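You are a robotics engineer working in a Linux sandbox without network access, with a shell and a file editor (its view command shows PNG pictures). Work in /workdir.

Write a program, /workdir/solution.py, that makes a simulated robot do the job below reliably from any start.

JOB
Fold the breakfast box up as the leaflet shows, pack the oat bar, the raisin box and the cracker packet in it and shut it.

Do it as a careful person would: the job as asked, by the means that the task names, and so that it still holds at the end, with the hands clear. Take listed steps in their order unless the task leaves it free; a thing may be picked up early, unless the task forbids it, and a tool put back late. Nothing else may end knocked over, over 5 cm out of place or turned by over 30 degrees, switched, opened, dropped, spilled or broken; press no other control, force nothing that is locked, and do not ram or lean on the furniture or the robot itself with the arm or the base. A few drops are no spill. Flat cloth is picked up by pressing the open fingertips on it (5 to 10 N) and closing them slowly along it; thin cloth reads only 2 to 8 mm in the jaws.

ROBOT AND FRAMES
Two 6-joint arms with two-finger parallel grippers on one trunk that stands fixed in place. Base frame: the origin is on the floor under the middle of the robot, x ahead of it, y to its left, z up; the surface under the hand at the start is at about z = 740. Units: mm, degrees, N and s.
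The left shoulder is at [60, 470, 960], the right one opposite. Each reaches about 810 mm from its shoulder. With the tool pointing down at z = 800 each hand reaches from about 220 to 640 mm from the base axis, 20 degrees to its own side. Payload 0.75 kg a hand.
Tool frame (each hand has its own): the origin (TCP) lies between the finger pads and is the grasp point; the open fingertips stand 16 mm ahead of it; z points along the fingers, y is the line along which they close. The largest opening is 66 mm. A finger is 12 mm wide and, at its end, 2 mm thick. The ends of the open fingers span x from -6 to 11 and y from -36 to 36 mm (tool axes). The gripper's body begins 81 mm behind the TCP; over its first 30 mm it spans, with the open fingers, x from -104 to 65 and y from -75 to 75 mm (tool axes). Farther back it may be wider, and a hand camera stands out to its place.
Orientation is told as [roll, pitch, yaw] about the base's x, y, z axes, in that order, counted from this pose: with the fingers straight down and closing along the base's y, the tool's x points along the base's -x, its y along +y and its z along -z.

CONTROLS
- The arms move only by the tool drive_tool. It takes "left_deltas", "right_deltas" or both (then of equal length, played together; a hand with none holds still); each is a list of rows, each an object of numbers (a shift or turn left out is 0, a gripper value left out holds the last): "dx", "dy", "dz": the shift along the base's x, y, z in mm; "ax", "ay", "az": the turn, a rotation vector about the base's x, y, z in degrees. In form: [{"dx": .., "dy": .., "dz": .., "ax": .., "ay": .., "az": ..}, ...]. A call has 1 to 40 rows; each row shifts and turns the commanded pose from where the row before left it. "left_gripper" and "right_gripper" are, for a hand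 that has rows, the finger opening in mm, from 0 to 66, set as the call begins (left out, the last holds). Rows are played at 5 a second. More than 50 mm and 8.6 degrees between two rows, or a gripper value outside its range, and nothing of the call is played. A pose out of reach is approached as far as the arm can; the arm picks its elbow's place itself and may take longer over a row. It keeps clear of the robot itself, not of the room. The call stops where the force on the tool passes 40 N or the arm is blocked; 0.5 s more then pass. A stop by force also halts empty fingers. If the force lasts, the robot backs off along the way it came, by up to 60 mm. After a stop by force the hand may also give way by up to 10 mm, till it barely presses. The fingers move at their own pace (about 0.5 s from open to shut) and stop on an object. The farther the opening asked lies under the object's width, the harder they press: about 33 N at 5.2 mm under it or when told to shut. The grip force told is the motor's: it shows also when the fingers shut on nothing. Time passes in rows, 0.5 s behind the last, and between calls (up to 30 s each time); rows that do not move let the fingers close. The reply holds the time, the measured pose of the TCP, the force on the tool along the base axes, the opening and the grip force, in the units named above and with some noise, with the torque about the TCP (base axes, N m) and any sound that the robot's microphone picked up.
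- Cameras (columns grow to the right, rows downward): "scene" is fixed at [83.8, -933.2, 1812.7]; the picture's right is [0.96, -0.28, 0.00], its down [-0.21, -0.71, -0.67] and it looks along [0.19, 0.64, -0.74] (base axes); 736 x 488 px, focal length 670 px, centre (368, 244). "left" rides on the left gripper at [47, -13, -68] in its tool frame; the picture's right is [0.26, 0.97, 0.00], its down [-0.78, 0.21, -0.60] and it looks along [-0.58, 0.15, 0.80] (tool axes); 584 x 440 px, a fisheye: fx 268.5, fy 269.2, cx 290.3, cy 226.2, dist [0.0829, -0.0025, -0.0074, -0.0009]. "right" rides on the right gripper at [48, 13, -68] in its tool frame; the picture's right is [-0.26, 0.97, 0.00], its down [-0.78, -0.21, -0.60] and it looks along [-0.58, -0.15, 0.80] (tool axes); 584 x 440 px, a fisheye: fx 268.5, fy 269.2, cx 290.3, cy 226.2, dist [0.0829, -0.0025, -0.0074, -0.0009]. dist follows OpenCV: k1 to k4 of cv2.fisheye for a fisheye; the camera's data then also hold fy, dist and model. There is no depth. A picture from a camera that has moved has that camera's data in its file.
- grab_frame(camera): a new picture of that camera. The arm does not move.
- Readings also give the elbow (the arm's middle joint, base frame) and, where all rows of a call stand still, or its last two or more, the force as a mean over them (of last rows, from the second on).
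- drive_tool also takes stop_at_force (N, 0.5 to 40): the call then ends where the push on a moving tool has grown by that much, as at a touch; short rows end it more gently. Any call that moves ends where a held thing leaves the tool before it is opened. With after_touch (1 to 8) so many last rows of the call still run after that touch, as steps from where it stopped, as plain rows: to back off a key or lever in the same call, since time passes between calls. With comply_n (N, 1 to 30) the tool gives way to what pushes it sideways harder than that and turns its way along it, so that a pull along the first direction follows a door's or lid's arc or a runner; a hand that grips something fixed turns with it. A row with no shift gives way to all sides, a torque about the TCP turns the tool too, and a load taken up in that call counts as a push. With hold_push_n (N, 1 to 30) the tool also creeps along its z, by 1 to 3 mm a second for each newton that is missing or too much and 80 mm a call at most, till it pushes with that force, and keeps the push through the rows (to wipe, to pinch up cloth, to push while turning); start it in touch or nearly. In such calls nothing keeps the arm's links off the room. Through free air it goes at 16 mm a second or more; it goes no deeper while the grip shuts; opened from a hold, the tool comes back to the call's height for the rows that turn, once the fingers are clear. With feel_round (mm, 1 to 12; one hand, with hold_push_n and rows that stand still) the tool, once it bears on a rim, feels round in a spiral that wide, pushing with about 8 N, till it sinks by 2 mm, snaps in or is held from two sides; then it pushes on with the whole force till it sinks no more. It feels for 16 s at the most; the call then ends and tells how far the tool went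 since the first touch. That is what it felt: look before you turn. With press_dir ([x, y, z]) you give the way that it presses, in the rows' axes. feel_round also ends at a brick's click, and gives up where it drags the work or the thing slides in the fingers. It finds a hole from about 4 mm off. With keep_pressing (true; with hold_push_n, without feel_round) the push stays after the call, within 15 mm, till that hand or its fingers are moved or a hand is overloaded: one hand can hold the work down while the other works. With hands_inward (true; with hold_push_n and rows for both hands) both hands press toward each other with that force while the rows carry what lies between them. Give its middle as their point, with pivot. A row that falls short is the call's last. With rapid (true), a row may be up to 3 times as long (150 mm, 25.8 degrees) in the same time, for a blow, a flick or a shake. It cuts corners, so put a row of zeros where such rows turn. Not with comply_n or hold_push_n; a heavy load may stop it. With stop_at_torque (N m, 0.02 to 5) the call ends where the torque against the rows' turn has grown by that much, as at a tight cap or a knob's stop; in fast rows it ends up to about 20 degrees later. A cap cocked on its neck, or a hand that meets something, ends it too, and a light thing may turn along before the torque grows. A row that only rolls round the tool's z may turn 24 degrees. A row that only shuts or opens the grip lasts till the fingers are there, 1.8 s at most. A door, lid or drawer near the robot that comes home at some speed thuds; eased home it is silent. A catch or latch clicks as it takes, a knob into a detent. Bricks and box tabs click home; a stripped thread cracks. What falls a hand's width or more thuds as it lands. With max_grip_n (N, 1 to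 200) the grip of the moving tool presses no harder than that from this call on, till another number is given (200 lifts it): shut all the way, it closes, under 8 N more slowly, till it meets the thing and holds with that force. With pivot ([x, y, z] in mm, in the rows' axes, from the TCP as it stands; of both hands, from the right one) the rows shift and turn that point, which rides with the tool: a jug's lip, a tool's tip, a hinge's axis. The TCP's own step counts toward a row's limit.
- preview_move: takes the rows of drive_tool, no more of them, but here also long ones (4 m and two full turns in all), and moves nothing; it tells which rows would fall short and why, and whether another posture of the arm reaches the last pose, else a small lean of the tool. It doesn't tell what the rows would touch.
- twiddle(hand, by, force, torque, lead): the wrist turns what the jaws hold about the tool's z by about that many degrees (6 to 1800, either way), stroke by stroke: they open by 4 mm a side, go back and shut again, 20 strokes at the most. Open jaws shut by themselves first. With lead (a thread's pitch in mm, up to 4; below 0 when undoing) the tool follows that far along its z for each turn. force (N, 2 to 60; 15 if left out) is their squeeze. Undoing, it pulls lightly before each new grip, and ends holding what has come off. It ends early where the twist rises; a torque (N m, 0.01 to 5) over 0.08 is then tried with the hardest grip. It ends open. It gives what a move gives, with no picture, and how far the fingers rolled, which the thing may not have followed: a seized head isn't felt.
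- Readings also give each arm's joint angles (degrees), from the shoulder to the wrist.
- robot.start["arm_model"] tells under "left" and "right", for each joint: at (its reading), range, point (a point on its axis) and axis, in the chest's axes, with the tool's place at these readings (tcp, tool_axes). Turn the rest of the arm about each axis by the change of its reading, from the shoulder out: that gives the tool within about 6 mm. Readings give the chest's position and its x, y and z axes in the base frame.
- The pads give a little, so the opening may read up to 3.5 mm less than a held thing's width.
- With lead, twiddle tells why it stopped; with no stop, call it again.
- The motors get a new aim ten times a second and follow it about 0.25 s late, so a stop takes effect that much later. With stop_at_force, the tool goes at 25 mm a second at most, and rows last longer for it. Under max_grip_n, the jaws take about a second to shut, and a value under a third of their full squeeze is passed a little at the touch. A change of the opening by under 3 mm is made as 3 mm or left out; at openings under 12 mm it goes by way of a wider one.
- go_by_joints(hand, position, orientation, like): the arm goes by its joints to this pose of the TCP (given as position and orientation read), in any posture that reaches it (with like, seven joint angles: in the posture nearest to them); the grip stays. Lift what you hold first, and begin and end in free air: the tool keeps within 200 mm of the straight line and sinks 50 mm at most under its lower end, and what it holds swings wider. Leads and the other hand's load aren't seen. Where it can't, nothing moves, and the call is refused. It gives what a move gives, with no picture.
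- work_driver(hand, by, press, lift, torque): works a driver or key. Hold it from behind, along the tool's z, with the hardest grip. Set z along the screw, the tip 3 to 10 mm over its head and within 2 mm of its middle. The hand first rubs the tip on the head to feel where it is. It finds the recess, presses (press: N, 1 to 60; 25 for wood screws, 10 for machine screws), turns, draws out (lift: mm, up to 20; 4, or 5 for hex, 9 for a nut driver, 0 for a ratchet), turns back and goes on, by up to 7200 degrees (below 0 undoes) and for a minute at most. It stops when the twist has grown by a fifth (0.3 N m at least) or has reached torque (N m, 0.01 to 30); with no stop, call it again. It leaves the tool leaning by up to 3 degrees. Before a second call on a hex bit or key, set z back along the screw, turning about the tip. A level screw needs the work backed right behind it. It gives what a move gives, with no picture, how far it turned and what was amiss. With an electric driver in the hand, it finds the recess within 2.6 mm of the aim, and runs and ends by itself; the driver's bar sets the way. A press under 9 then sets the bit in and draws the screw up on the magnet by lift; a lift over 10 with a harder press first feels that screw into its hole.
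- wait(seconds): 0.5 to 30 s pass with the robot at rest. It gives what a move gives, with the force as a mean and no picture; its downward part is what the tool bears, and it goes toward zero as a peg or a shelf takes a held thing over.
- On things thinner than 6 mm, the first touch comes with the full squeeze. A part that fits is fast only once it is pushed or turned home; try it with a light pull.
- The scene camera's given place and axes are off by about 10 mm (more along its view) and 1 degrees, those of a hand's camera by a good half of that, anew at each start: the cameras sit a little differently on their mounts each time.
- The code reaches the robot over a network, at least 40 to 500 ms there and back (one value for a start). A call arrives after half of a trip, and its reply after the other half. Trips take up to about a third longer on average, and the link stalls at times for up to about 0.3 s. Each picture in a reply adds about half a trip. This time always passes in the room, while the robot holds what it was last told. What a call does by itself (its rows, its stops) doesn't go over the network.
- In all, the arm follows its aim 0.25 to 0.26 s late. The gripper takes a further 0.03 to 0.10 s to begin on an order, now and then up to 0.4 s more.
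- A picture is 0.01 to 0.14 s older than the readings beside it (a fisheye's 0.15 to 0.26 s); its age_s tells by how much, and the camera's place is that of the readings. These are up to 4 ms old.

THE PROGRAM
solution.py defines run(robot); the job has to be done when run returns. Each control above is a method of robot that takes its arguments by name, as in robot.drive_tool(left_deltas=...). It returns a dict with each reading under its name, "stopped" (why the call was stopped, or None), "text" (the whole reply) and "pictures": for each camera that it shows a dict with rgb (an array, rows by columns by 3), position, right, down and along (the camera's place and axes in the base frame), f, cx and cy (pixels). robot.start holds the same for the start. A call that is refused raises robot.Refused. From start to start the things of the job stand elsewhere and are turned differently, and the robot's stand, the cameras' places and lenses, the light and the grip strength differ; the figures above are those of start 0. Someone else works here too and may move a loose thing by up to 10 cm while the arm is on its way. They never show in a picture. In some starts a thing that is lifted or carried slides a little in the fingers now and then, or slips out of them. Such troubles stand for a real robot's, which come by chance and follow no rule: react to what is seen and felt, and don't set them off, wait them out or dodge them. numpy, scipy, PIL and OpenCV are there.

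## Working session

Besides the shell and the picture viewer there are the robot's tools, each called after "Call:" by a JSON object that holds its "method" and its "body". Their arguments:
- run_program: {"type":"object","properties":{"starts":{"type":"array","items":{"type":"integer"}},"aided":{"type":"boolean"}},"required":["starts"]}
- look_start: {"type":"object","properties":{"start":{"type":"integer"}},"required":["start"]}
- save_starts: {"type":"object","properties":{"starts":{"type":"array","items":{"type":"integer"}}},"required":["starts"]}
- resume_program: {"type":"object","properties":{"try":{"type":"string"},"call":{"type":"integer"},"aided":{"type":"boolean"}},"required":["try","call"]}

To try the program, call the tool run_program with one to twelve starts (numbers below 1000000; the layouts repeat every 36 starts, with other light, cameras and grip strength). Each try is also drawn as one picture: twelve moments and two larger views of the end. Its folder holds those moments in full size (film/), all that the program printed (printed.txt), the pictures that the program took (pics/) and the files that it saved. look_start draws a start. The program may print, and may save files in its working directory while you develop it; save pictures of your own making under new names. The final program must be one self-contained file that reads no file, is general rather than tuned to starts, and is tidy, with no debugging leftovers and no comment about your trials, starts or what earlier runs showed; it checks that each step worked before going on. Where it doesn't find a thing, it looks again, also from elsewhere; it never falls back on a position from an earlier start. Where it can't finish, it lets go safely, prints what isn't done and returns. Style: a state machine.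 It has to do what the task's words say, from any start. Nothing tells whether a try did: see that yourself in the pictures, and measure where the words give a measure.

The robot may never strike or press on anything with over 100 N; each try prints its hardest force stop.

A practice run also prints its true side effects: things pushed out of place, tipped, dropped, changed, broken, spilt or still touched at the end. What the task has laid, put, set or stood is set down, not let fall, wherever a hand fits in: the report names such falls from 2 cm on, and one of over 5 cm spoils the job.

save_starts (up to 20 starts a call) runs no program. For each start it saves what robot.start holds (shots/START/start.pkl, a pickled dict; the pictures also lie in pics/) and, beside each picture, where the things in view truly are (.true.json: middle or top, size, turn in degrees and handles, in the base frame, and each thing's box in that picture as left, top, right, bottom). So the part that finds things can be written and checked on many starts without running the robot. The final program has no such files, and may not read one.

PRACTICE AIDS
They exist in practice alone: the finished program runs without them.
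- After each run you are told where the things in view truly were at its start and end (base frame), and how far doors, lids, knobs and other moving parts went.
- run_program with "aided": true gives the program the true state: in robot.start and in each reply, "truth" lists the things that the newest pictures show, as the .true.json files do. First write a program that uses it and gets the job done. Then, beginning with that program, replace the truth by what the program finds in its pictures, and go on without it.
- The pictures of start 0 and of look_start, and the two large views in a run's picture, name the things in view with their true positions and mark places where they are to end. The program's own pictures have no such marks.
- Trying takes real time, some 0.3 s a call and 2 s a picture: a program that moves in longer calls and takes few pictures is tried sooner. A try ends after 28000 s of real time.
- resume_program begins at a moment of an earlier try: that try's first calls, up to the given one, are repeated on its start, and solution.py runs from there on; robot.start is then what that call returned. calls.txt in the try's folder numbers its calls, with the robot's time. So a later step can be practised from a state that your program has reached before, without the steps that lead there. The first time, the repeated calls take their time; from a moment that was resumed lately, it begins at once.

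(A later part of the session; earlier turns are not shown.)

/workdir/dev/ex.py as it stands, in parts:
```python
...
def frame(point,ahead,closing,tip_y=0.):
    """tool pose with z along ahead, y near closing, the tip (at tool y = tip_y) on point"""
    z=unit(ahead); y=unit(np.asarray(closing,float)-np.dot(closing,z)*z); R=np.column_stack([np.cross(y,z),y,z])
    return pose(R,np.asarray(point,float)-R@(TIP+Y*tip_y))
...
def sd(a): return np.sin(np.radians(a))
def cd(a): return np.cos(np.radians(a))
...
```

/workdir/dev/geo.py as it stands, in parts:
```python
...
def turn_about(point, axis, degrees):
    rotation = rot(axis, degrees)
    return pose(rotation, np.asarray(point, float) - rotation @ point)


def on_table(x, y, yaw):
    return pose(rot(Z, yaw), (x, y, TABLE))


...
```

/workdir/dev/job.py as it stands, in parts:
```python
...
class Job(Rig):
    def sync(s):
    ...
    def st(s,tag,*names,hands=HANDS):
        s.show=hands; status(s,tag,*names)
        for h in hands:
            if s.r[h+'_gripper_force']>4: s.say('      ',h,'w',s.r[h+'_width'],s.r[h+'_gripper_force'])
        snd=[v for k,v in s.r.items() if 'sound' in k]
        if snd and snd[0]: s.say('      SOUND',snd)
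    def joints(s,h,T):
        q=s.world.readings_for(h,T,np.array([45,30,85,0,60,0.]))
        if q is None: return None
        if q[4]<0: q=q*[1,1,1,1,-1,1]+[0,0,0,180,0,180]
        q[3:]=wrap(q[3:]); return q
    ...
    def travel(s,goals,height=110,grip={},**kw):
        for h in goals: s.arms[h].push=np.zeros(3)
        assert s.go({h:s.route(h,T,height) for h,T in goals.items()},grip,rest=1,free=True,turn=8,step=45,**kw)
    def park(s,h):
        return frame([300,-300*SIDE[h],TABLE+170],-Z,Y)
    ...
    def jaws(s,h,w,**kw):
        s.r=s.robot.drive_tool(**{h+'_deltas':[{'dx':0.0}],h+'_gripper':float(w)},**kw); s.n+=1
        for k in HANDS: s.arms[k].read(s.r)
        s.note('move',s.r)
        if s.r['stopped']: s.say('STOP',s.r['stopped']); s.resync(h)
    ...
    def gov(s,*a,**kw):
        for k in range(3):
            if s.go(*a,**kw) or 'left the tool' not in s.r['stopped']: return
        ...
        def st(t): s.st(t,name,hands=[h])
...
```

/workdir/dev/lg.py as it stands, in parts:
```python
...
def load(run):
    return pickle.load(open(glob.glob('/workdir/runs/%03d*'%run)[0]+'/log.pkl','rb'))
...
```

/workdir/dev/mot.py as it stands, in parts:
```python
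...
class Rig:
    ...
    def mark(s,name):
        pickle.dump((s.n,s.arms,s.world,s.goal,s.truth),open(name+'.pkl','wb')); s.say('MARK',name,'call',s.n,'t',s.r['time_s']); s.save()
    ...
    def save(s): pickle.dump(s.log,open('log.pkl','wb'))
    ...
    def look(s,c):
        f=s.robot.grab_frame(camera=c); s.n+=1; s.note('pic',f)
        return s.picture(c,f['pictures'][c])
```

```bash
cd /workdir; cat dev/est.py dev/vis.py dev/ex.py dev/util.py dev/lg.py dev/s2.sh
```

```text
from vis import *

HANDS = ("left", "right")
HINGES = NAMES[1:]
TIP = np.array([3.3, 0.0, 15.5])
MOUNT = {"left": pose(Rotation.from_matrix([[0.256, -0.776, -0.577], [0.967, 0.206, 0.152], [0.0, -0.597, 0.802]]).as_matrix(), (47.3, -11.8, -68.3)),
         "right": pose(Rotation.from_matrix([[-0.257, -0.776, -0.577], [0.966, -0.206, -0.154], [0.0, -0.597, 0.802]]).as_matrix(), (47.3, 11.8, -68.3))}


def weight_torques(hand, q):
    """Rough gravity torques at shoulder and elbow, about 1 in a usual posture."""
    points, axes, tool = arm_frames(hand, q)
    masses = ((points[1] + points[2]) / 2, (points[2] + points[3]) / 2, points[3] + 90 * tool[:3, 2])
    levers = [sum(axes[j] @ np.cross(m - points[j], -Z) for m in masses[j - 1:]) for j in (1, 2)]
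    return np.array([0, levers[0] / 900, levers[1] / 400, 0, 0, 0])


class World:
    """Gaussian estimate of the arms' and cameras' errors, the box's place and its crease angles."""

    ARM_SPREAD = [4, 4, 4, 0.4, 0.4, 0.4] + [1.5, 1, 1, 4, 3, 3] + [0.4, 0.4] + [5, 5, 5, 0.7, 0.7, 0.7]
    ARM = {"left": slice(0, 20), "right": slice(20, 40)}
    SCENE, BOX, ANGLES = slice(40, 46), slice(46, 49), slice(49, 49 + len(HINGES))

    def __init__(self):
        spread = self.ARM_SPREAD * 2 + [12, 12, 18, 1.1, 1.1, 1.1] + [40, 40, 4] + [0.05] * len(HINGES)
        self.x = np.zeros(len(spread))
        self.cov = np.diag(np.square(spread, dtype=float))

    def box(self, x=None):
        return on_table(*(self.x if x is None else x)[self.BOX])

    def angles(self, x=None):
        return dict(zip(HINGES, (self.x if x is None else x)[self.ANGLES]))

    def arm_error(self, hand, q, x):
        e = x[self.ARM[hand]]
        base = pose(position=shoulder(hand)) @ twist(e[:6]) @ pose(position=-shoulder(hand))
        return base, e[6:12] + np.r_[0, e[12:14], 0, 0, 0] * weight_torques(hand, q)

    def tool(self, hand, q, x=None):
        """True pose of the tool at these joint readings."""
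        base, offsets = self.arm_error(hand, q, self.x if x is None else x)
        return base @ forward(hand, q + offsets)

    def readings_for(self, hand, tool, near):
        """Joint readings at which the tool truly has this pose."""
        base, offsets = self.arm_error(hand, near, self.x)
        q = joints_for(hand, inverse(base) @ tool, near + offsets)
        return None if q is None else q - self.arm_error(hand, q, self.x)[1]

    def mount(self, hand, x=None):
        return MOUNT[hand] @ twist((self.x if x is None else x)[self.ARM[hand]][14:])

    def camera(self, picture, x=None):
        x = self.x if x is None else x
        if picture.name == "scene":
            return picture.told @ twist(x[self.SCENE])
        return self.tool(picture.name, picture.joints, x) @ self.mount(picture.name, x)

    def loosen(self, shift=0.0, turn=0.0, **angles):
        """Add doubt to the box's place; set creases to (expected angle, spread)."""
        self.cov[self.BOX, self.BOX] += np.diag(np.square([shift, shift, turn]))
        for name, (value, spread) in angles.items():
            i = self.ANGLES.start + HINGES.index(name)
            self.x[i] = value
            self.cov[i, :] = self.cov[:, i] = 0
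            self.cov[i, i] = spread ** 2

    def update(self, pictures, reaches=(12, 8, 5, 3, 3)):
        """Fit the box's outline in the pictures; returns the share and number of edge points that agree."""
        count = len(self.x)
        jitter = np.tile([0.5, 0.5, 0.5, 0.12, 0.12, 0.12], len(pictures))
        prior = np.zeros((count + len(jitter),) * 2)
        prior[:count, :count] = np.linalg.inv(self.cov)
        prior[count:, count:] = np.diag(jitter ** -2.0)
        start = np.r_[self.x, 0 * jitter]
        x = start.copy()

        def view(k, v):
            return inverse(self.box(v)) @ self.camera(pictures[k], v) @ twist(v[count + 6 * k:count + 6 * k + 6])

        for reach in reaches:
            now, slopes = [], []
            for k, picture in enumerate(pictures):
                camera, angles = view(k, x), self.angles(x)
                edges = find_edges(picture, camera, angles, reach)
                errors = edge_errors(picture, camera, angles, edges)
                slope = np.zeros((len(errors), len(x)))
                local = np.column_stack([(edge_errors(picture, camera @ twist(0.01 * e), angles, edges) - errors) / 0.01
                                         for e in np.eye(6)])
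                own = self.SCENE if picture.name == "scene" else self.ARM[picture.name]
                for i in np.r_[own, self.BOX, count + 6 * k:count + 6 * k + 6]:
                    change = inverse(camera) @ view(k, x + 0.01 * np.eye(len(x))[i])
                    slope[:, i] = local @ np.r_[change[:3, 3], logm(change[:3, :3])] / 0.01
                for i, name in enumerate(HINGES, self.ANGLES.start):
                    if self.cov[i, i] > 0.01:
                        moved = {**angles, name: angles[name] + 0.01}
                        slope[:, i] = (edge_errors(picture, camera, moved, edges) - errors) / 0.01
                now.append(errors)
                slopes.append(slope)
            now, slope = np.concatenate(now), np.concatenate(slopes)
            step, scale = np.zeros(len(x)), reach / 4
            for _ in range(6):
                weight = 1 / (1 + ((now + slope @ step) / scale) ** 2) / max(scale, 1.2) ** 2
                normal = slope.T @ (slope * weight[:, None]) + prior
                step = -np.linalg.solve(normal, slope.T @ (weight * now) + prior @ (x - start))
            x = x + step
        self.x, self.cov = x[:count], np.linalg.inv(normal)[:count, :count]
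        good = int((np.abs(now + slope @ step) < 1.2).sum())
        return good / max(len(now), 1), good
from geo import *

NAMES = list(PANELS)


def inside(polygon, points, margin=0.0):
    """Which flat points lie inside a (nearly convex, anticlockwise) outline."""
    hull = HULLS[polygon]
    return ((points[..., None, :2] * hull[:, :2]).sum(-1) < hull[:, 2] + margin).all(-1)


def half_planes(outline):
    corners = cv2.convexHull(np.array(outline, np.float32), clockwise=False)[:, 0].astype(float)
    along = np.roll(corners, -1, 0) - corners
    normals = np.stack([along[:, 1], -along[:, 0]], 1) / np.linalg.norm(along, axis=1)[:, None]
    return np.column_stack([normals, (normals * corners).sum(1)])


HULLS = {name: half_planes(panel[3]) for name, panel in PANELS.items()}


def rim_points(spacing=7.0):
    """Points round each panel: panel index, place in the blank, outward direction, neighbour."""
    rows = []
    for index, name in enumerate(NAMES):
        corners = np.array(PANELS[name][3], float)
        if cv2.contourArea(corners.astype(np.float32), True) < 0:
            corners = corners[::-1]
        for a, b in zip(corners, np.roll(corners, -1, 0)):
            length = np.linalg.norm(b - a)
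            out = np.array([b[1] - a[1], a[0] - b[0]]) / length
            count = int((length - 3) / spacing + 0.5)
            for k in range(count):
                point = a + (b - a) * (1.5 + (length - 3) * (k + 0.5) / count) / length
                joined = [n for n in NAMES if n != name and inside(n, point + 0.6 * out)
                          and (PANELS[n][0] == name or PANELS[name][0] == n)]
                rows.append([index, *point, *out, NAMES.index(joined[0]) if joined else -1])
    rows = np.array(rows)
    zeros = np.zeros(len(rows))
    return (rows[:, 0].astype(int), np.column_stack([rows[:, 1:3], zeros]),
            np.column_stack([rows[:, 3:5], zeros]), rows[:, 5].astype(int))


RIM_PANEL, RIM_POINT, RIM_OUT, RIM_NEXT = rim_points()


def stacked(angles):
    poses = panel_poses(angles)
    return np.array([poses[name] for name in NAMES])


def carry(poses, points):
    return np.einsum("nij,nj->ni", poses[:, :3, :3], points) + poses[:, :3, 3]


def first_hit(poses, eye, targets):
    """Where rays from the eye first meet card, as a share of the way to their targets, and on which panel."""
    share, which = np.full(len(targets), np.inf), np.full(len(targets), -1)
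    for index, name in enumerate(NAMES):
        back = inverse(poses[index])
        start, ends = apply(back, eye), apply(back, targets)
        for face in (0.0, CARD):
            with np.errstate(divide="ignore", invalid="ignore"):
                s = (face - start[2]) / (ends[:, 2] - start[2])
                hit = (s > 0) & (s < share) & inside(name, start + s[:, None] * (ends - start))
            share[hit], which[hit] = s[hit], index
    return share, which


def outline_seen(picture, camera, angles):
    """Visible rim points for a camera pose in the box frame: panel, point, pixel, outward normal, backdrop."""
    poses = stacked(angles)
    eye = camera[:3, 3]
    each = poses[RIM_PANEL]
    place = carry(each, RIM_POINT + Z * CARD / 2)
    out = np.einsum("nij,nj->ni", each[:, :3, :3], RIM_OUT)
    face = each[:, :3, 2]
    to_eye = eye - place
    distance = np.linalg.norm(to_eye, axis=1)
    top_near = (to_eye * face).sum(1) > 0
    cut_seen = (to_eye * out).sum(1) > 0
    points = RIM_POINT + np.outer(top_near != cut_seen, Z * CARD)
    place = carry(each, points)
    to_camera = inverse(camera)
    pixels = picture.project(apply(to_camera, place))
    along = picture.project(apply(to_camera, place + np.cross(face, out))) - pixels
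    normals = np.stack([along[:, 1], -along[:, 0]], 1) / (np.linalg.norm(along, axis=1)[:, None] + 1e-9)
    middle = picture.project(apply(to_camera, carry(each, RIM_POINT - 3 * RIM_OUT + Z * CARD / 2)))
    normals *= np.sign(((pixels - middle) * normals).sum(1))[:, None]
    keep = (pixels > 6).all(1) & (pixels < picture.size - 6).all(1) & (apply(to_camera, place)[:, 2] > 20)
    share, _ = first_hit(poses, eye, place)
    keep &= share > 1 - 4.0 / distance
    backdrop = np.full(len(place), -1)
    for offset in (5.0, 2.0):
        rays = picture.rays(pixels + offset * normals) @ camera[:3, :3].T
        share, which = first_hit(poses, eye, eye + rays * distance[:, None])
        backdrop = np.where(which >= 0, which, backdrop)
        keep &= (which < 0) | (share > 1 + 6.0 / distance)
    return RIM_PANEL[keep], points[keep], pixels[keep], normals[keep], backdrop[keep]


def find_edges(picture, camera, angles, reach):
    """Match the box's outline against the table: panel, point, found pixel, normal."""
    panel, points, pixels, normals, backdrop = outline_seen(picture, camera, angles)
    keep = backdrop < 0
    panel, points, pixels, normals = panel[keep], points[keep], pixels[keep], normals[keep]
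    if not len(panel):
        return panel, points, pixels, normals
    steps = np.arange(-reach - 4, reach + 4.01, 0.5)
    line = pixels[:, None] + steps[None, :, None] * normals[:, None]
    brown = picture.sample(picture.brown, line)
    light = np.log(picture.sample(picture.light, line) + 4)
    lit = cv2.erode(light, np.ones((1, 17))) > np.log(picture.dark + 4)
    kernel = np.array([[1, 1, 1, 1, 1, 0.5, 0, -0.5, -1, -1, -1, -1, -1]], np.float32) / 5.5
    fall = cv2.filter2D(brown, -1, kernel)
    rise = -cv2.filter2D(light, -1, kernel)
    score = np.where(lit & (fall > 0.08), fall + 0.3 * np.clip(rise, -0.2, 0.8), 0)
    score[:, :8] = score[:, -8:] = 0
    best = np.argmax(score * (1 - 0.4 * (steps / (reach + 4)) ** 2), 1).clip(1, len(steps) - 2)
    rows = np.arange(len(best))
    before, peak, after = score[rows, best - 1], score[rows, best], score[rows, best + 1]
    good = (peak > 0.15) & (before > 0) & (after > 0)
    shift = steps[best] + 0.5 * np.clip(0.5 * (before - after) / np.minimum(before - 2 * peak + after, -1e-4), -1, 1)
    return panel[good], points[good], (pixels + shift[:, None] * normals)[good], normals[good]


def edge_errors(picture, camera, angles, edges):
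    panel, points, pixels, normals = edges
    seen = picture.project(apply(inverse(camera), carry(stacked(angles)[panel], points)))
    return ((seen - pixels) * normals).sum(1)


def solve(errors, x, sigma, scale, rounds=3):
    """Robust Gauss-Newton; x is pulled toward zero with the given spreads."""
    sigma = np.asarray(sigma, float)
    for _ in range(rounds):
        now = errors(x)
        slope = np.column_stack([(errors(x + 0.01 * e) - now) / 0.01 for e in np.eye(len(x))])
        step = np.zeros(len(x))
        for _ in range(4):
            weight = 1 / (1 + ((now + slope @ step) / scale) ** 2) / max(scale, 1.5) ** 2
            normal = slope.T @ (slope * weight[:, None]) + np.diag(sigma ** -2.0)
            step = -np.linalg.solve(normal, slope.T @ (weight * now) + x / sigma ** 2)
        x = x + step
    return x, normal


def fit_camera(picture, camera, angles, sigma, reaches=(24, 16, 10, 6, 4, 3)):
    x = np.zeros(6)
    for reach in reaches:
        edges = find_edges(picture, camera @ twist(x), angles, reach)
        x, normal = solve(lambda v: edge_errors(picture, camera @ twist(v), angles, edges), x, sigma, reach / 4, 2)
    return camera @ twist(x), edges, edge_errors(picture, camera @ twist(x), angles, edges), normal


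def blank_mask(yaw, cell, size):
    mask = np.zeros((size, size), np.uint8)
    for panel in PANELS.values():
        corners = (np.array(panel[3]) + (0, 90)) @ rot(Z, yaw)[:2, :2].T / cell + size // 2
        cv2.fillPoly(mask, [np.round(corners[:, ::-1] * 8).astype(np.int32)], 1, shift=3)
    return mask


def search_blank(picture, camera, yaws, cell=6.0):
    """Coarse place of the flat blank on the table, and how well it fits."""
    xs, ys = np.arange(-300, 1000, cell), np.arange(-1000, 700, cell)
    grid = np.stack([*np.meshgrid(xs, ys, indexing="ij"), np.full((len(xs), len(ys)), TABLE)], -1)
    local = apply(inverse(camera), grid)
    pixels = picture.project(local)
    valid = (picture.sample(picture.light, pixels) > picture.dark) & (local[..., 2] > 0)
    brown = picture.sample(picture.brown, pixels)
    best = (-np.inf, None)
    work = valid & (abs(grid[..., 0] - 380) < 200) & (abs(grid[..., 1] + 100) < 500)
    low, high = np.percentile(brown[work], [20, 88])
    image = (np.clip((brown - (low + high) / 2) / (high - low) * 3, -1, 1) * valid).astype(np.float32)
    size = int(680 / cell) | 1
    for yaw in yaws:
        mask = blank_mask(yaw, cell, size)
        ring = cv2.dilate(mask, np.ones((9, 9))) - mask
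        band = mask - cv2.erode(mask, np.ones((9, 9)))
        template = (0.25 * mask + band - 1.0 * ring.astype(float)).astype(np.float32)
        score = cv2.matchTemplate(image, template, cv2.TM_CCORR) / np.abs(template).sum()
        i, j = np.unravel_index(score.argmax(), score.shape)
        if score[i, j] > best[0]:
            middle = np.array([xs[i + size // 2], ys[j + size // 2], 0]) + rot(Z, yaw) @ (0, 90, 0)
            best = (score[i, j], on_table(middle[0], middle[1], yaw))
    return best
from mot import *
TN={'side+':'left side','side-':'right side','fear+':'left front ear','fear-':'right front ear','bear+':'left back ear','bear-':'right back ear','front':'front wall','top':'wall top','inner':'inner wall','back':'back wall','lid':'lid','wing+':'left lid wing','wing-':'right lid wing','tuck':'lid flap'}
def frame(point,ahead,closing,tip_y=0.):
    """tool pose with z along ahead, y near closing, the tip (at tool y = tip_y) on point"""
    z=unit(ahead); y=unit(np.asarray(closing,float)-np.dot(closing,z)*z); R=np.column_stack([np.cross(y,z),y,z])
    return pose(R,np.asarray(point,float)-R@(TIP+Y*tip_y))
def status(g,tag,*names):
    t=g.truth; b=t.get('breakfast box',{})
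    B=g.world.box()
    out=[tag,g.n,'box','%d,%d,%d'%(*b['centre'][:2],b['yaw']-180)+('' if not b['tilt'] else ' tilt%d'%b['tilt'])]
    for n in names:
        e=t.get('breakfast box '+TN[n]); out+=[n,None if e is None else (e['now'] if e['n']==g.n else '(%s)'%e['now'])]
    for h in HANDS:
        if h in getattr(g,'show',HANDS): out+=[h[0],'tip',apply(inverse(B)@g.at(h),TIP),'err',B[:3,:3].T@gap(g.goal[h],g.at(h))[:3],'F',(B[:3,:3].T@g.arms[h].force).round().astype(int)]
    g.say(*out)
def sd(a): return np.sin(np.radians(a))
def cd(a): return np.cos(np.radians(a))
def firm(g,h,tries=3,tol=1.5,gain=0.8,limit=22):
    """raise the push till the hand is at its goal"""
    A=g.arms[h]
    for k in range(tries):
        e=gap(g.at(h),g.goal[h])[:3]
        if np.linalg.norm(e)<tol: break
        J=A.jacobian(A.q)[0][:3]; C=(J/STIFFNESS)@J.T
        F=A.push+gain*np.linalg.solve(C+0.25*np.eye(3),e)
        F*=min(1,limit/np.linalg.norm(F))
        g.go({h:g.goal[h]},push={h:F})
def truebox_now(g,B0,c0=(335,-22),y0=175):
    b=g.truth['breakfast box']; return on_table(B0[0,3]+b['centre'][0]-c0[0],B0[1,3]+b['centre'][1]-c0[1],np.degrees(np.arctan2(B0[1,0],B0[0,0]))+b['yaw']-y0)
def ang(g,n): return g.truth['breakfast box '+TN[n]]['now']
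import json,pickle,glob,sys
from vis import *
def loadpic(f):
    d=json.load(open(f[:-4]+'.json')); d['rgb']=cv2.imread(f)[...,::-1]
    return Picture(d)
def truth(i):
    T={}
    for c in ['scene','left','right']:
        for x in json.load(open(f'/workdir/shots/{i}/pics/000_{c}.true.json'))['things']: T[x['name']]=x
    return T
def lastrun(k=1): return sorted(glob.glob('/workdir/runs/*'))[-k]
def tile(ims,cols,out='/workdir/pics/m.png'):
    h=max(i.shape[0] for i in ims); w=max(i.shape[1] for i in ims)
    rows=(len(ims)+cols-1)//cols
    M=np.zeros((rows*h,cols*w,3),np.uint8)
    for k,im in enumerate(ims):
        M[k//cols*h:k//cols*h+im.shape[0],k%cols*w:k%cols*w+im.shape[1]]=im
    cv2.imwrite(out,M)
def draw(pic,cam,angles,edges=None,scale=1,flip=None):
    im=cv2.resize(pic.rgb[...,::-1].copy(),None,fx=scale,fy=scale,interpolation=cv2.INTER_CUBIC)
    if cam is not None:
        pn,pt,px,nm,bd=outline_seen(pic,cam,angles)
        for p,b in zip(px,bd): cv2.circle(im,tuple(((p+.5)*scale).astype(int)),1,(0,0,255) if b<0 else (255,0,255),-1)
    if edges is not None:
        for p in edges[2]: cv2.circle(im,tuple(((p+.5)*scale).astype(int)),1,(0,255,0),-1)
    if flip or (flip is None and pic.dist is not None): im=im[::-1,::-1].copy()
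    return im
def truebox(T):
    b=T['breakfast box']; a=[];
    # refine yaw from part centres
    ref={'front wall':(0,125.7),'back wall':(0,-125.7),'left side':(120.65,0),'right side':(-120.65,0),'inner wall':(0,180),'left back ear':(120.5,-125.3),'right back ear':(-120.5,-125.3),'left front ear':(120.5,127.3),'right front ear':(-120.5,127.3),'lid':(0,-246.4)}
    A=[(0,0)];B=[b['centre'][:2]]
    for k,v in ref.items():
        if 'breakfast box '+k in T: A.append(v);B.append(T['breakfast box '+k]['centre'][:2])
    A=np.array(A)@[1,1j];B=np.array(B)@[1,1j]
    z=((B-B.mean())*np.conj(A-A.mean())).sum(); z/=abs(z); c=B.mean()-z*A.mean()
    return on_table(c.real,c.imag,np.degrees(np.angle(z)))
def xyyaw(B): return np.array([B[0,3],B[1,3],np.degrees(np.arctan2(B[1,0],B[0,0]))])
np.set_printoptions(precision=1,suppress=True,linewidth=200)
import sys; sys.path.insert(0,'/workdir/dev')
from job import *
from util import *
def load(run):
    return pickle.load(open(glob.glob('/workdir/runs/%03d*'%run)[0]+'/log.pkl','rb'))
def trace(run,h,a,b,*names):
    W=World()
    for e in load(run):
        if a<=e['n']<=b and e['kind']=='move':
            W.x=e['x']; B=W.box(); T=inverse(B)@W.tool(h,e['q'][h]); w=e['r'][h+'_width']; G=inverse(B)@e['goal'][h]
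            t={x['name']:x for x in e['r'].get('truth',[])}
            print(e['n'],'w',w,e['r'][h+'_gripper_force'],'tips',apply(T,TIP-Y*w/2),apply(T,TIP+Y*w/2),'err',gap(G,T),'F',(B[:3,:3].T@e['r'][h+'_wrist_force']).round(),[t.get('breakfast box '+TN[n],{}).get('now') for n in names])
if __name__=='__main__': trace(int(sys.argv[1]),sys.argv[2],int(sys.argv[3]),int(sys.argv[4]),*sys.argv[5:])
#!/bin/bash
cat $(ls -d /workdir/runs/* | tail -${1:-1} | head -1)/log.txt | grep -v dragged | grep -v ' w 0.0' | grep -v '^$' | sed -z 's/\n       \(left\|right\) w/ W/g' | sed 's/  */ /g; s/\[ /[/g; s/ \]/]/g' | cut -c1-250
```

```bash
cd /workdir; ls pics | head -50; ls runs/055*/ runs/055*/pics | head -40; cat mont.py; cat shots/10/pics/000_scene.true.json | head -c 3500
```

```text
m.png
runs/055_start10/:
calls.txt
film
film.png
lid30.pkl
lifted.pkl
log.pkl
log.txt
pics
printed.txt
solution.py
up.pkl

runs/055_start10/pics:
370_right.json
370_right.png
372_scene.json
372_scene.png
377_scene.json
377_scene.png
384_scene.json
384_scene.png
387_scene.json
387_scene.png
391_scene.json
391_scene.png
import sys,cv2,numpy as np,glob
def mont(files,cols=2,scale=1.0,out='/workdir/pics/m.png',rot=True):
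    ims=[]
    for f in files:
        im=cv2.imread(f)
        if rot and ('_left' in f or '_right' in f): im=im[::-1,::-1].copy()
        im=cv2.resize(im,None,fx=scale,fy=scale,interpolation=cv2.INTER_AREA if scale<1 else cv2.INTER_CUBIC)
        cv2.putText(im,f.split('/')[-1][:-4],(4,14),0,0.5,(0,0,255),1)
        ims.append(im)
    h=max(i.shape[0] for i in ims); w=max(i.shape[1] for i in ims)
    rows=(len(ims)+cols-1)//cols
    M=np.zeros((rows*h,cols*w,3),np.uint8)
    for k,im in enumerate(ims):
        M[k//cols*h:k//cols*h+im.shape[0],k%cols*w:k%cols*w+im.shape[1]]=im
    cv2.imwrite(out,M)
if __name__=='__main__':
    mont(sys.argv[3:],int(sys.argv[1]),float(sys.argv[2]))
{"time_s": 0.0, "things": [{"name": "breakfast box", "centre": [335.0, -22.0, 741.0], "size": [193.0, 203.0, 3.0], "yaw": 175.0, "tilt": 0, "foot_top_z": [740.0, 743.0], "box": [288, 239, 379, 306]}, {"name": "oat bar", "centre": [253.0, 392.0, 750.0], "size": [105.0, 36.0, 20.0], "yaw": -6.0, "tilt": 0, "foot_top_z": [740.0, 760.0], "box": [283, 160, 305, 172]}, {"name": "breakfast box inside", "top": [335.0, -24.0, 743.0], "size": [166.0, 166.0], "yaw": 175.0}, {"name": "raisin box", "centre": [420.0, 389.0, 749.0], "size": [62.0, 42.0, 19.0], "yaw": 81.0, "tilt": 0, "foot_top_z": [740.0, 759.0], "box": [350, 156, 366, 173]}, {"name": "cracker packet", "centre": [583.0, 158.0, 750.0], "size": [85.0, 50.0, 20.0], "yaw": 11.0, "tilt": 0, "foot_top_z": [740.0, 760.0], "box": [409, 200, 446, 222]}, {"name": "breakfast box right side", "centre": [215.0, -12.0, 741.0], "moves": "turns", "axis": [0.09, 1.0, 0.0], "pivot": [239.0, -14.0, 741.0], "now": 0.0, "shut_open": [90.0, 0.0], "box": [266, 240, 298, 305]}, {"name": "breakfast box back wall", "centre": [324.0, -148.0, 741.0], "moves": "turns",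 "axis": [-1.0, 0.09, 0.0], "pivot": [326.0, -124.0, 741.0], "now": -0.0, "shut_open": [90.0, 0.0], "box": [285, 305, 379, 325]}, {"name": "breakfast box front wall", "centre": [346.0, 103.0, 741.0], "moves": "turns", "axis": [1.0, -0.09, 0.0], "pivot": [344.0, 79.0, 741.0], "now": -0.0, "shut_open": [90.0, 0.0], "box": [298, 226, 377, 240]}, {"name": "breakfast box right back ear", "centre": [204.0, -136.0, 741.0], "handles": [[206.0, -157.0, 741.0]], "moves": "turns", "axis": [-1.0, 0.09, 0.0], "pivot": [205.0, -109.0, 741.0], "now": 0.0, "shut_open": [90.0, 0.0], "box": [264, 304, 287, 327]}, {"name": "breakfast box right front ear", "centre": [226.0, 115.0, 741.0], "handles": [[232.0, 138.0, 741.0]], "moves": "turns", "axis": [1.0, -0.09, 0.0], "pivot": [223.0, 86.0, 741.0], "now": -0.0, "shut_open": [90.0, 0.0], "box": [280, 224, 299, 241]}, {"name": "breakfast box wall top", "centre": [348.0, 130.0, 741.0], "moves": "turns", "axis": [1.0, -0.09, 0.0], "pivot": [348.0, 127.0, 741.0], "now": -0.0, "shut_open": [90.0, 0.0], "box": [302, 225, 375, 226]}, {"name": "breakfast box left side", "centre": [455.0, -33.0, 741.0], "moves": "turns", "axis": [-0.09, -1.0, 0.0], "pivot": [431.0, -31.0, 741.0], "now": 0.0, "shut_open": [90.0, 0.0], "box": [377, 240, 401, 305]}, {"name": "breakfast box inner wall", "centre": [351.0, 157.0, 741.0], "handles": [[352.0, 173.0, 741.0]], "moves": "turns", "axis": [1.0, -0.09, 0.0], "pivot": [349.0, 133.0, 741.0], "now": 0.0, "shut_open": [90.0, 0.0], "box": [302, 212, 375, 225]}, {"name": "breakfast box left back ear", "centre": [444.0, -158.0, 741.0], "handles": [[432.0, -177.0, 741.0]], "moves": "turns", "axis": [-1.0, 0.09, 0.0], "pivot": [447.0, -131.0, 741.0], "now": 0.0, "shut_open": [90.0, 0.0], "box": [380, 304, 401, 326]}, {"name":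 "breakfast box left front ear", "centre": [466.0, 94.0, 741.0], "handles": [[458.0, 117.0, 741.0]], "moves": "turns", "axis": [1.0, -0.09, 0.0], "pivot": [464.0, 65.0, 741.0], "now": -0.0, "shut_open": [90.0, 0.0], "box": [378, 224, 395, 240]}, {"name": "breakfast box lid", "centre": [313.0, -268.0, 741.0], "moves": "turns", "axis": [-1.0, 0.09, 0.0], "pivot": [322.0, -171.0, 741.0], "now": 0.0, "shut_open": [90.0, 0.0], "box": [273, 324, 380, 417]}]}
```

View /workdir/start0/pics/000_scene.png

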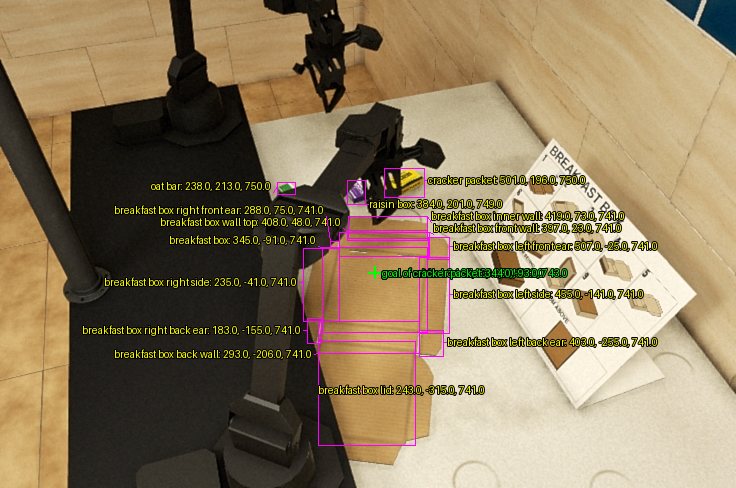

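```bash
cd /workdir; bash dev/s2.sh; python3 mont.py 2 0.8 runs/055_start10/pics/3{72,77,87,91}_scene.png
```

```text
hold 316 box 415,48,-1 back (-0.0) lid -0.2 tuck 63.0 l tip [-1.3 37.2 5.1] err [-1.2 2.1 -0.5] F [-1 2 19] r tip [-0.1 -348.7 15.6] err [-0.1 -0.9 -1.2] F [-4 -1 4]
pinch 318 box 415,48,-1 back (-0.0) lid -0.1 tuck 73.6 r tip [1.2 -350.5 15.3] err [1.1 -2.6 -1.5] F [-7 -4 3] W 1.9 21.2
lifted 319 box 415,47,-1 back (-0.0) lid 11.2 tuck 65.4 r tip [-0.4 -331.1 101.] err [-0.4 0.1 -1.2] F [2 1 -7] W 1.9 21.3
lifted 320 box 414,47,-2 back (-0.0) lid 28.8 tuck 56.0 r tip [-1.9 -279.2 173.7] err [-1.8 2.9 -3.4] F [-7 -5 -4] W 2.1 21.0
lifted 321 box 415,46,-1 tilt2 back (-0.0) lid 47.5 tuck 48.6 r tip [-0.5 -208.8 224.2] err [-0.4 0.9 -6.] F [-10 -11 -9] W 2.1 20.8
lowered 322 box 415,46,-1 back (-0.0) lid 27.5 tuck 57.4 r tip [0.8 -309.8 138.1] err [0.8 0.2 -0.2] F [8 6 -2] W 1.9 21.1
free 325 box 415,46,-1 back 2.0 lid 13.8 tuck 57.3 r tip [0.2 -306.7 190.4] err [0.2 0.3 -1.8] F [0 0 -5]
MARK lifted call 325 t 589.7
45 328 box 415,46,-1 back (16.3) lid 38.2 tuck 57.3 wing- 64.7 wing+ 73.7 bear+ 78.6 r tip [-0.1 -257.3 150.7] err [-0.2 -0.5 -1.1] F [0 -1 -5]
up 329 box 415,46,-1 back (16.3) lid 80.4 tuck 57.3 wing- 64.7 wing+ 73.7 bear+ 78.6 r tip [0.2 -114. 215.5] err [0.2 -1.4 -1.9] F [-7 -7 -1]
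MARK up call 329 t 599.1
lid15 330 box 415,46,-1 back (16.3) lid 91.2 tuck 58.6 wing- 64.7 wing+ 73.7 bear+ 78.6 r tip [0.6 -63. 211.9] err [0.5 -1.5 -0.8] F [-8 -7 0]
lid30 331 box 415,46,-1 back 3.9 lid 59.1 tuck 62.4 wing- (64.7) wing+ 73.7 bear+ 78.6 r tip [-0.4 -21.4 196.2] err [-0.3 -0.8 -0.7] F [-9 -9 -1]
MARK lid30 call 332 t 601.5
```

View /workdir/pics/m.png

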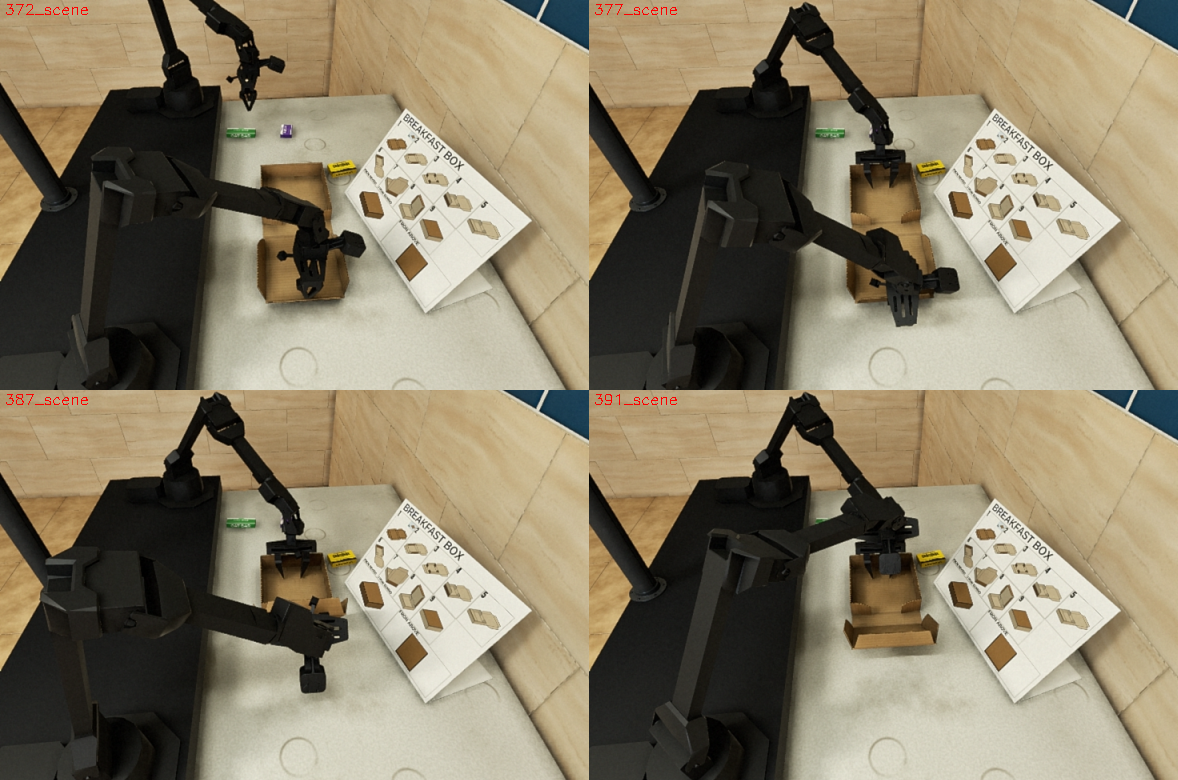

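```bash
cd /workdir; cat > dev/off.py <<'E'
import sys,os; sys.path.insert(0,'/workdir/dev'); os.chdir('/tmp')
from job import *
class Fake:
    start=pickle.load(open('/workdir/shots/10/start.pkl','rb'))
s=Job(Fake(),'/workdir/runs/046_start10/locked.pkl'); s.dz={'left':1.3,'right':1.3}
E
cat > dev/t12.py <<'E'
from off import *
B=on_table(385,160,0)
def show(tag,h,T): print(tag,h,s.joints(h,T))
for c in (1,-1):
    for lean in (25,45,55):
        show('holder c%d l%d'%(c,lean),'right',B@frame([0,-120,3],[0,sd(lean),-cd(lean)],c*X))
        for u in (-120,120): show('  rod u%d'%u,'right',B@frame([u,-310,3],[0,sd(lean),-cd(lean)],c*X))
for c in (1,-1):
    for a in (0,30,55,70):
        show('tilt c%d a%d'%(c,a),'left',B@turn_about([0,-101.6,1.5],X,a)@frame([-96.5,30,25],[0,-sd(35),-cd(35)],c*X))
    for u in (-50,50): show('lidhold','left',B@frame([u,-240,3],[0,-sd(25),-cd(25)],c*X))
for c in (1,-1):
    for lean in (50,12): show('straddle c%d'%c,'right',B@frame([0,-80,60],[0,sd(lean),-cd(lean)],c*Y))
    show('horn c%d'%c,'left',B@frame([0,95,45],[0,-sd(45),-cd(45)],c*Y))
E
cd dev; python3 t12.py
```

```text
holder c1 l25 right [ 52.2  53.1  68.5  23.8  41.2 129. ]
  rod u-120 right [ 47.9  25.  129.6  70.2  18.2  74. ]
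  rod u120 right [27.3 48.1 78.7 31.9 46.2 98.7]
holder c1 l45 right [47.8 51.1 83.2 74.  30.4 78.2]
  rod u-120 right [ 39.   31.3 136.9 118.   39.1  17.2]
  rod u120 right [20.8 50.2 85.2 64.5 47.8 65.8]
holder c1 l55 right [45.8 53.1 86.9 98.2 36.  53.4]
  rod u-120 right [ 34.8  37.5 137.8 122.   53.1   7.2]
  rod u120 right [18.1 53.4 86.  77.  53.8 53.1]
holder c-1 l25 right [ 52.6  53.6  66.6  23.1  42.2 -49.8]
  rod u-120 right [  48.6   24.8  128.7   67.4   18.3 -102.4]
  rod u120 right [ 27.9  48.2  77.8  31.4  46.7 -80.2]
holder c-1 l45 right [ 48.2  51.   82.3  72.4  30.5 -99.6]
  rod u-120 right [  39.8   30.4  136.5  117.4   37.2 -161.1]
  rod u120 right [  21.3   49.8   84.9   64.1   47.8 -113.1]
holder c-1 l55 right [  46.1   52.6   86.5   97.2   34.5 -125. ]
  rod u-120 right [  35.5   36.3  137.8  121.9   51.3 -171.5]
  rod u120 right [  18.5   52.7   85.9   76.8   53.7 -126. ]
tilt c1 a0 left [  33.7   21.7  134.8   84.8   24.4 -134.1]
tilt c1 a30 left [ 50.9  17.1 111.9   3.1  51.3 -39.8]
tilt c1 a55 left [ 61.1  33.9  78.6 -10.6  89.5 -24.8]
tilt c1 a70 left [ 65.1  51.9  48.5 -16.1 115.7 -24.7]
lidhold left [ 58.2  55.2  63.8  18.3  45.2 -42.3]
lidhold left [ 50.   74.5  24.2  16.6  66.9 -43.6]
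tilt c-1 a0 left [ 32.8  22.2 135.4  86.   32.6  43.5]
tilt c-1 a30 left [ 50.3  16.4 113.2   3.1  50.8 139.5]
tilt c-1 a55 left [ 60.7  32.7  80.3 -10.7  89.  155. ]
tilt c-1 a70 left [ 64.8  50.2  50.9 -16.2 114.9 155.3]
lidhold left [ 57.8  54.5  65.9  19.   44.  136.6]
lidhold left [ 49.7  71.8  30.3  17.3  63.8 134.8]
straddle c1 right [49.8 49.  76.5 70.1 32.6 -2.7]
straddle c1 right None
horn c1 left [ 10.4  28.2 122.1  70.3  51.3 -46.7]
straddle c-1 right [ 50.4  48.3  78.   71.3  30.8 176.2]
straddle c-1 right [  57.8   69.    21.5    6.7   79.8 -120.5]
horn c-1 left [ 10.6  27.5 123.6  71.2  50.9 132.3]
```

```bash
cd /workdir; cat >> dev/job.py <<'E'
    def side_grip(s,B,a=0,z=25,lean=35):
        return B@turn_about([0,-101.6,1.5],X,a)@frame([-96.5,30,z],[0,-sd(lean),-cd(lean)],-X)
    def take_side(s):
        h='left'; B=s.sync()
        s.travel({h:s.side_grip(B,z=70)},grip={h:34})
        s.go({h:s.side_grip(B)},rest=1,step=20,free=True)
        s.jaws(h,0,max_grip_n=200); s.st('gripped',hands=[h])
    def slide_tray(s,x,y,yaw):
        h='left'
        s.gov({h:s.side_grip(on_table(x,y,yaw))},step=15,turn=3,rest=1); s.look('scene'); s.st('slid',hands=[h])
    def rod(s,point,lean=45):
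        return s.world.box()@frame(np.array(point)+Z*s.dz['right'],[0,sd(lean),-cd(lean)],-X)
    def tilt_tray(s,top=55):
        h,o='left','right'; B=s.sync(); N=('back','lid','tuck','bear+')
        s.travel({o:s.rod([0,-122,40],40)},grip={o:0})
        s.go({o:s.rod([0,-122,17],40)},rest=1,step=15,free=True)
        s.go({o:s.rod([0,-122,6],40)},push={o:-14*Z},step=6); s.look('scene'); s.st('hold',*N)
        for part in np.array_split(np.linspace(4,top,15),3):
            s.gov({h:[s.side_grip(B,a) for a in part]}); s.look('scene'); s.st('tilt',*N)
        s.gov({h:[s.side_grip(B,a) for a in np.linspace(top,20,6)]}); s.st('down',*N)
        s.go({o:s.rod([0,-160,90],40)},push={o:0*Z})
        s.gov({h:[s.side_grip(B,a) for a in np.linspace(15,0,4)]}); s.look('scene'); s.st('down',*N)
        s.jaws(h,34); s.go({h:s.side_grip(B,z=90)}); s.look('scene'); s.st('free',*N)
E
cat > solution.py <<'E'
import sys; sys.path.insert(0,'/workdir/dev')
from job import *
def run(robot):
    s=g=Job(robot,'/workdir/runs/046_start10/locked.pkl'); g.dz={'left':1.3,'right':1.3}
    try:
        s.go(dict(s.goal)); s.look('scene')
        s.travel({'right':s.park('right')})
        s.take_side(); s.slide_tray(385,160,0); s.mark('slid')
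        s.tilt_tray(); s.mark('tilted')
    except (Unreachable,AssertionError) as e: g.say('FAIL',repr(e))
    g.save()
E
```

```text
(no output)
```

Call:
{"method": "resume_program", "body": {"try": "runs/046_start10", "call": 183, "aided": true}}

```text
start 10: the program ran to its end; ended at 382 s after 25 calls; force stops 0; side effects: none; picture: runs/056_start10/film.png
truly, at the start (base frame, mm): breakfast box middle [335.0, -22.0, 741.0], turned 175.0 degrees; oat bar middle [253.0, 392.0, 750.0], turned -6.0 degrees; breakfast box inside top [335.0, -24.0, 743.0], turned 175.0 degrees; raisin box middle [420.0, 389.0, 749.0], turned 81.0 degrees; cracker packet middle [583.0, 158.0, 750.0], turned 11.0 degrees; breakfast box right side middle [215.0, -12.0, 741.0], turned to 0.0 degrees (shut 90.0, open 0.0); breakfast box back wall middle [324.0, -148.0, 741.0], turned to -0.0 degrees (shut 90.0, open 0.0); breakfast box front wall middle [346.0, 103.0, 741.0], turned to -0.0 degrees (shut 90.0, open 0.0); breakfast box right back ear middle [204.0, -136.0, 741.0], turned to 0.0 degrees (shut 90.0, open 0.0); breakfast box right front ear middle [226.0, 115.0, 741.0], turned to -0.0 degrees (shut 90.0, open 0.0); breakfast box wall top middle [348.0, 130.0, 741.0], turned to -0.0 degrees (shut 90.0, open 0.0); breakfast box left side middle [455.0, -33.0, 741.0], turned to 0.0 degrees (shut 90.0, open 0.0); breakfast box inner wall middle [351.0, 157.0, 741.0], turned to 0.0 degrees (shut 90.0, open 0.0); breakfast box left back ear middle [444.0, -158.0, 741.0], turned to 0.0 degrees (shut 90.0, open 0.0); breakfast box left front ear middle [466.0, 94.0, 741.0], turned to -0.0 degrees (shut 90.0, open 0.0); breakfast box lid middle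 [313.0, -268.0, 741.0], turned to 0.0 degrees (shut 90.0, open 0.0)
truly, at the end (base frame, mm): breakfast box middle [378.0, 154.0, 741.0], turned 178.0 degrees; oat bar middle [253.0, 392.0, 750.0], turned -6.0 degrees; breakfast box inside top [378.0, 153.0, 743.0], turned 178.0 degrees; raisin box middle [420.0, 389.0, 749.0], turned 81.0 degrees; cracker packet middle [583.0, 158.0, 750.0], turned 11.0 degrees; breakfast box right side middle [281.0, 157.0, 766.0], turned to 89.2 degrees (shut 90.0, open 0.0); breakfast box right front ear middle [313.0, 255.0, 766.0], turned to 89.6 degrees (shut 90.0, open 0.0); breakfast box back wall middle [374.0, 29.0, 747.0], turned to 13.9 degrees (shut 90.0, open 0.0); breakfast box lid middle [371.0, -88.0, 774.0], turned to -1.4 degrees (shut 90.0, open 0.0); breakfast box left back ear middle [445.0, 52.0, 766.0], turned to 85.7 degrees (shut 90.0, open 0.0); breakfast box wall top middle [381.0, 253.0, 790.0], turned to 75.0 degrees (shut 90.0, open 0.0); breakfast box right back ear middle [305.0, 56.0, 766.0], turned to 85.7 degrees (shut 90.0, open 0.0); breakfast box inner wall middle [380.0, 249.0, 768.0], turned to 103.9 degrees (shut 90.0, open 0.0); breakfast box front wall middle [381.0, 256.0, 766.0], turned to 89.6 degrees (shut 90.0, open 0.0); breakfast box left lid wing middle [482.0, -94.0, 775.0], turned to 0.6 degrees (shut 90.0, open 0.0); breakfast box right lid wing middle [260.0, -88.0, 775.0], turned to 0.6 degrees (shut 90.0, open 0.0)
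truly, parts that move: breakfast box right side turns from 90 (shut) to 0 (open) degrees: 0 at the start, 0 to 90.3 on the way, 89.2 at the end; breakfast box back wall turns from 90 (shut) to 0 (open) degrees: -0 at the start, -0.3 to 50.6 on the way, 13.9 at the end; breakfast box front wall turns from 90 (shut) to 0 (open) degrees: -0 at the start, -0 to 89.8 on the way, 89.6 at the end; breakfast box right back ear turns from 90 (shut) to 0 (open) degrees: 0 at the start, 0 to 85.7 on the way, 85.7 at the end; breakfast box right front ear turns from 90 (shut) to 0 (open) degrees: -0 at the start, -0 to 89.6 on the way, 89.6 at the end; breakfast box wall top turns from 90 (shut) to 0 (open) degrees: -0 at the start, -0 to 79.7 on the way, 75 at the end; breakfast box left side turns from 90 (shut) to 0 (open) degrees: 0 at the start, 0 to 90 on the way, 88.4 at the end; breakfast box inner wall turns from 90 (shut) to 0 (open) degrees: 0 at the start, 0 to 107.6 on the way, 103.9 at the end
```

```bash
cd /workdir; bash dev/s2.sh; ls runs/056*/pics
```

```text
gripped 189 box 375,-46,-1 l tip [-97.7 30.1 24.4] err [-1.2 0.1 -0.6] F [-1 2 2] W 1.9 21.1
slid 191 box 381,158,0 l tip [-93. 232.9 26.5] err [-0.5 -1.3 1.5] F [6 -3 -7] W 1.9 21.0
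MARK slid call 191 t 357.6
hold 195 box 381,159,-1 tilt1 back 0.9 lid 0.0 tuck (0.2) bear+ 77.0 l tip [-93.4 31.3 27.3] err [-0.7 0.1 2.3] F [3 -2 -5] r tip [-0.7 -123.3 7.6] err [-0.6 -1.2 0.3] F [-7 -11 22] W 1.9 21.2
tilt 197 box 381,155,0 tilt18 back 18.3 lid 0.2 tuck 0.2 bear+ 77.6 l tip [-95.4 18.7 65.6] err [1.1 3. -0.1] F [1 1 -8] r tip [-0.3 -122.7 7.7] err [-0.2 -0.7 0.4] F [-5 -9 21] W 2.1 21.2
tilt 199 box 381,146,0 tilt30 back 22.7 lid 7.3 tuck 0.2 bear+ 78.6 l tip [-95. 3.6 94.5] err [1.7 13.4 -4.5] F [-9 17 2] r tip [0.1 -122.8 10.3] err [0.2 -0.8 3.] F [-9 -15 28] W 2.2 21.0
tilt 201 box 383,121,-359 tilt51 back 50.6 lid 0.3 tuck 0.2 bear+ 85.3 l tip [-92.6 -27.1 125.4] err [4.2 17.6 2.5] F [-13 28 11] r tip [4.2 -124.3 13.1] err [4.2 -2.4 5.8] F [-7 -15 28] W 2.2 20.8
down 202 box 382,153,-359 tilt20 back 19.8 lid 0.1 tuck 0.2 bear+ 85.7 l tip [-94.4 12.4 69.2] err [2. -1.6 0.6] F [8 -9 -8] r tip [4. -124.2 7.8] err [4. -2.2 0.5] F [-3 -7 20] W 2.1 21.0
down 205 box 378,154,-2 back 13.9 lid -1.4 tuck (0.2) bear+ 85.7 l tip [-96.7 28.9 25.9] err [-0.2 -1.1 0.9] F [1 1 7] r tip [0.1 -159.2 89.8] err [0.1 0.8 -1.4] F [7 6 -5] W 2.1 21.1
free 208 box 378,154,-2 back 13.9 lid -1.4 tuck 0.2 bear+ 85.7 l tip [-96.9 29.4 91.2] err [-0.5 -0.6 1.2] F [-1 1 -5] r tip [-0.1 -159.4 90.2] err [-0.1 0.6 -1.] F [6 7 -4]
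MARK tilted call 208 t 381.2
231_scene.json
231_scene.png
233_scene.json
233_scene.png
239_scene.json
239_scene.png
243_scene.json
243_scene.png
245_scene.json
245_scene.png
247_scene.json
247_scene.png
249_scene.json
249_scene.png
253_scene.json
253_scene.png
256_scene.json
256_scene.png
```

```bash
cd /workdir; cat > dev/crop.py <<'E'
import sys,cv2,glob,numpy as np
# crop.py RUN cols x0 y0 x1 y1 scale [first last]
run=glob.glob('/workdir/runs/%03d*'%int(sys.argv[1]))[0]; cols=int(sys.argv[2]); x0,y0,x1,y1=map(int,sys.argv[3:7]); sc=float(sys.argv[7])
fs=sorted(glob.glob(run+'/pics/*_scene.png'),key=lambda f:int(f.split('/')[-1].split('_')[0]))
if len(sys.argv)>8: fs=[fs[int(i)] for i in sys.argv[8:]]
ims=[]
for f in fs:
    im=cv2.resize(cv2.imread(f)[y0:y1,x0:x1],None,fx=sc,fy=sc,interpolation=cv2.INTER_CUBIC); cv2.putText(im,f.split('/')[-1][:3],(4,14),0,0.5,(0,0,255),1); ims.append(im)
while len(ims)%cols: ims.append(ims[0]*0)
cv2.imwrite('/workdir/pics/m.png',np.vstack([np.hstack(ims[i:i+cols]) for i in range(0,len(ims),cols)]))
E
python3 dev/crop.py 56 3 250 80 450 300 1.8 3 4 5 6 7 8
```

```text
(no output)
```

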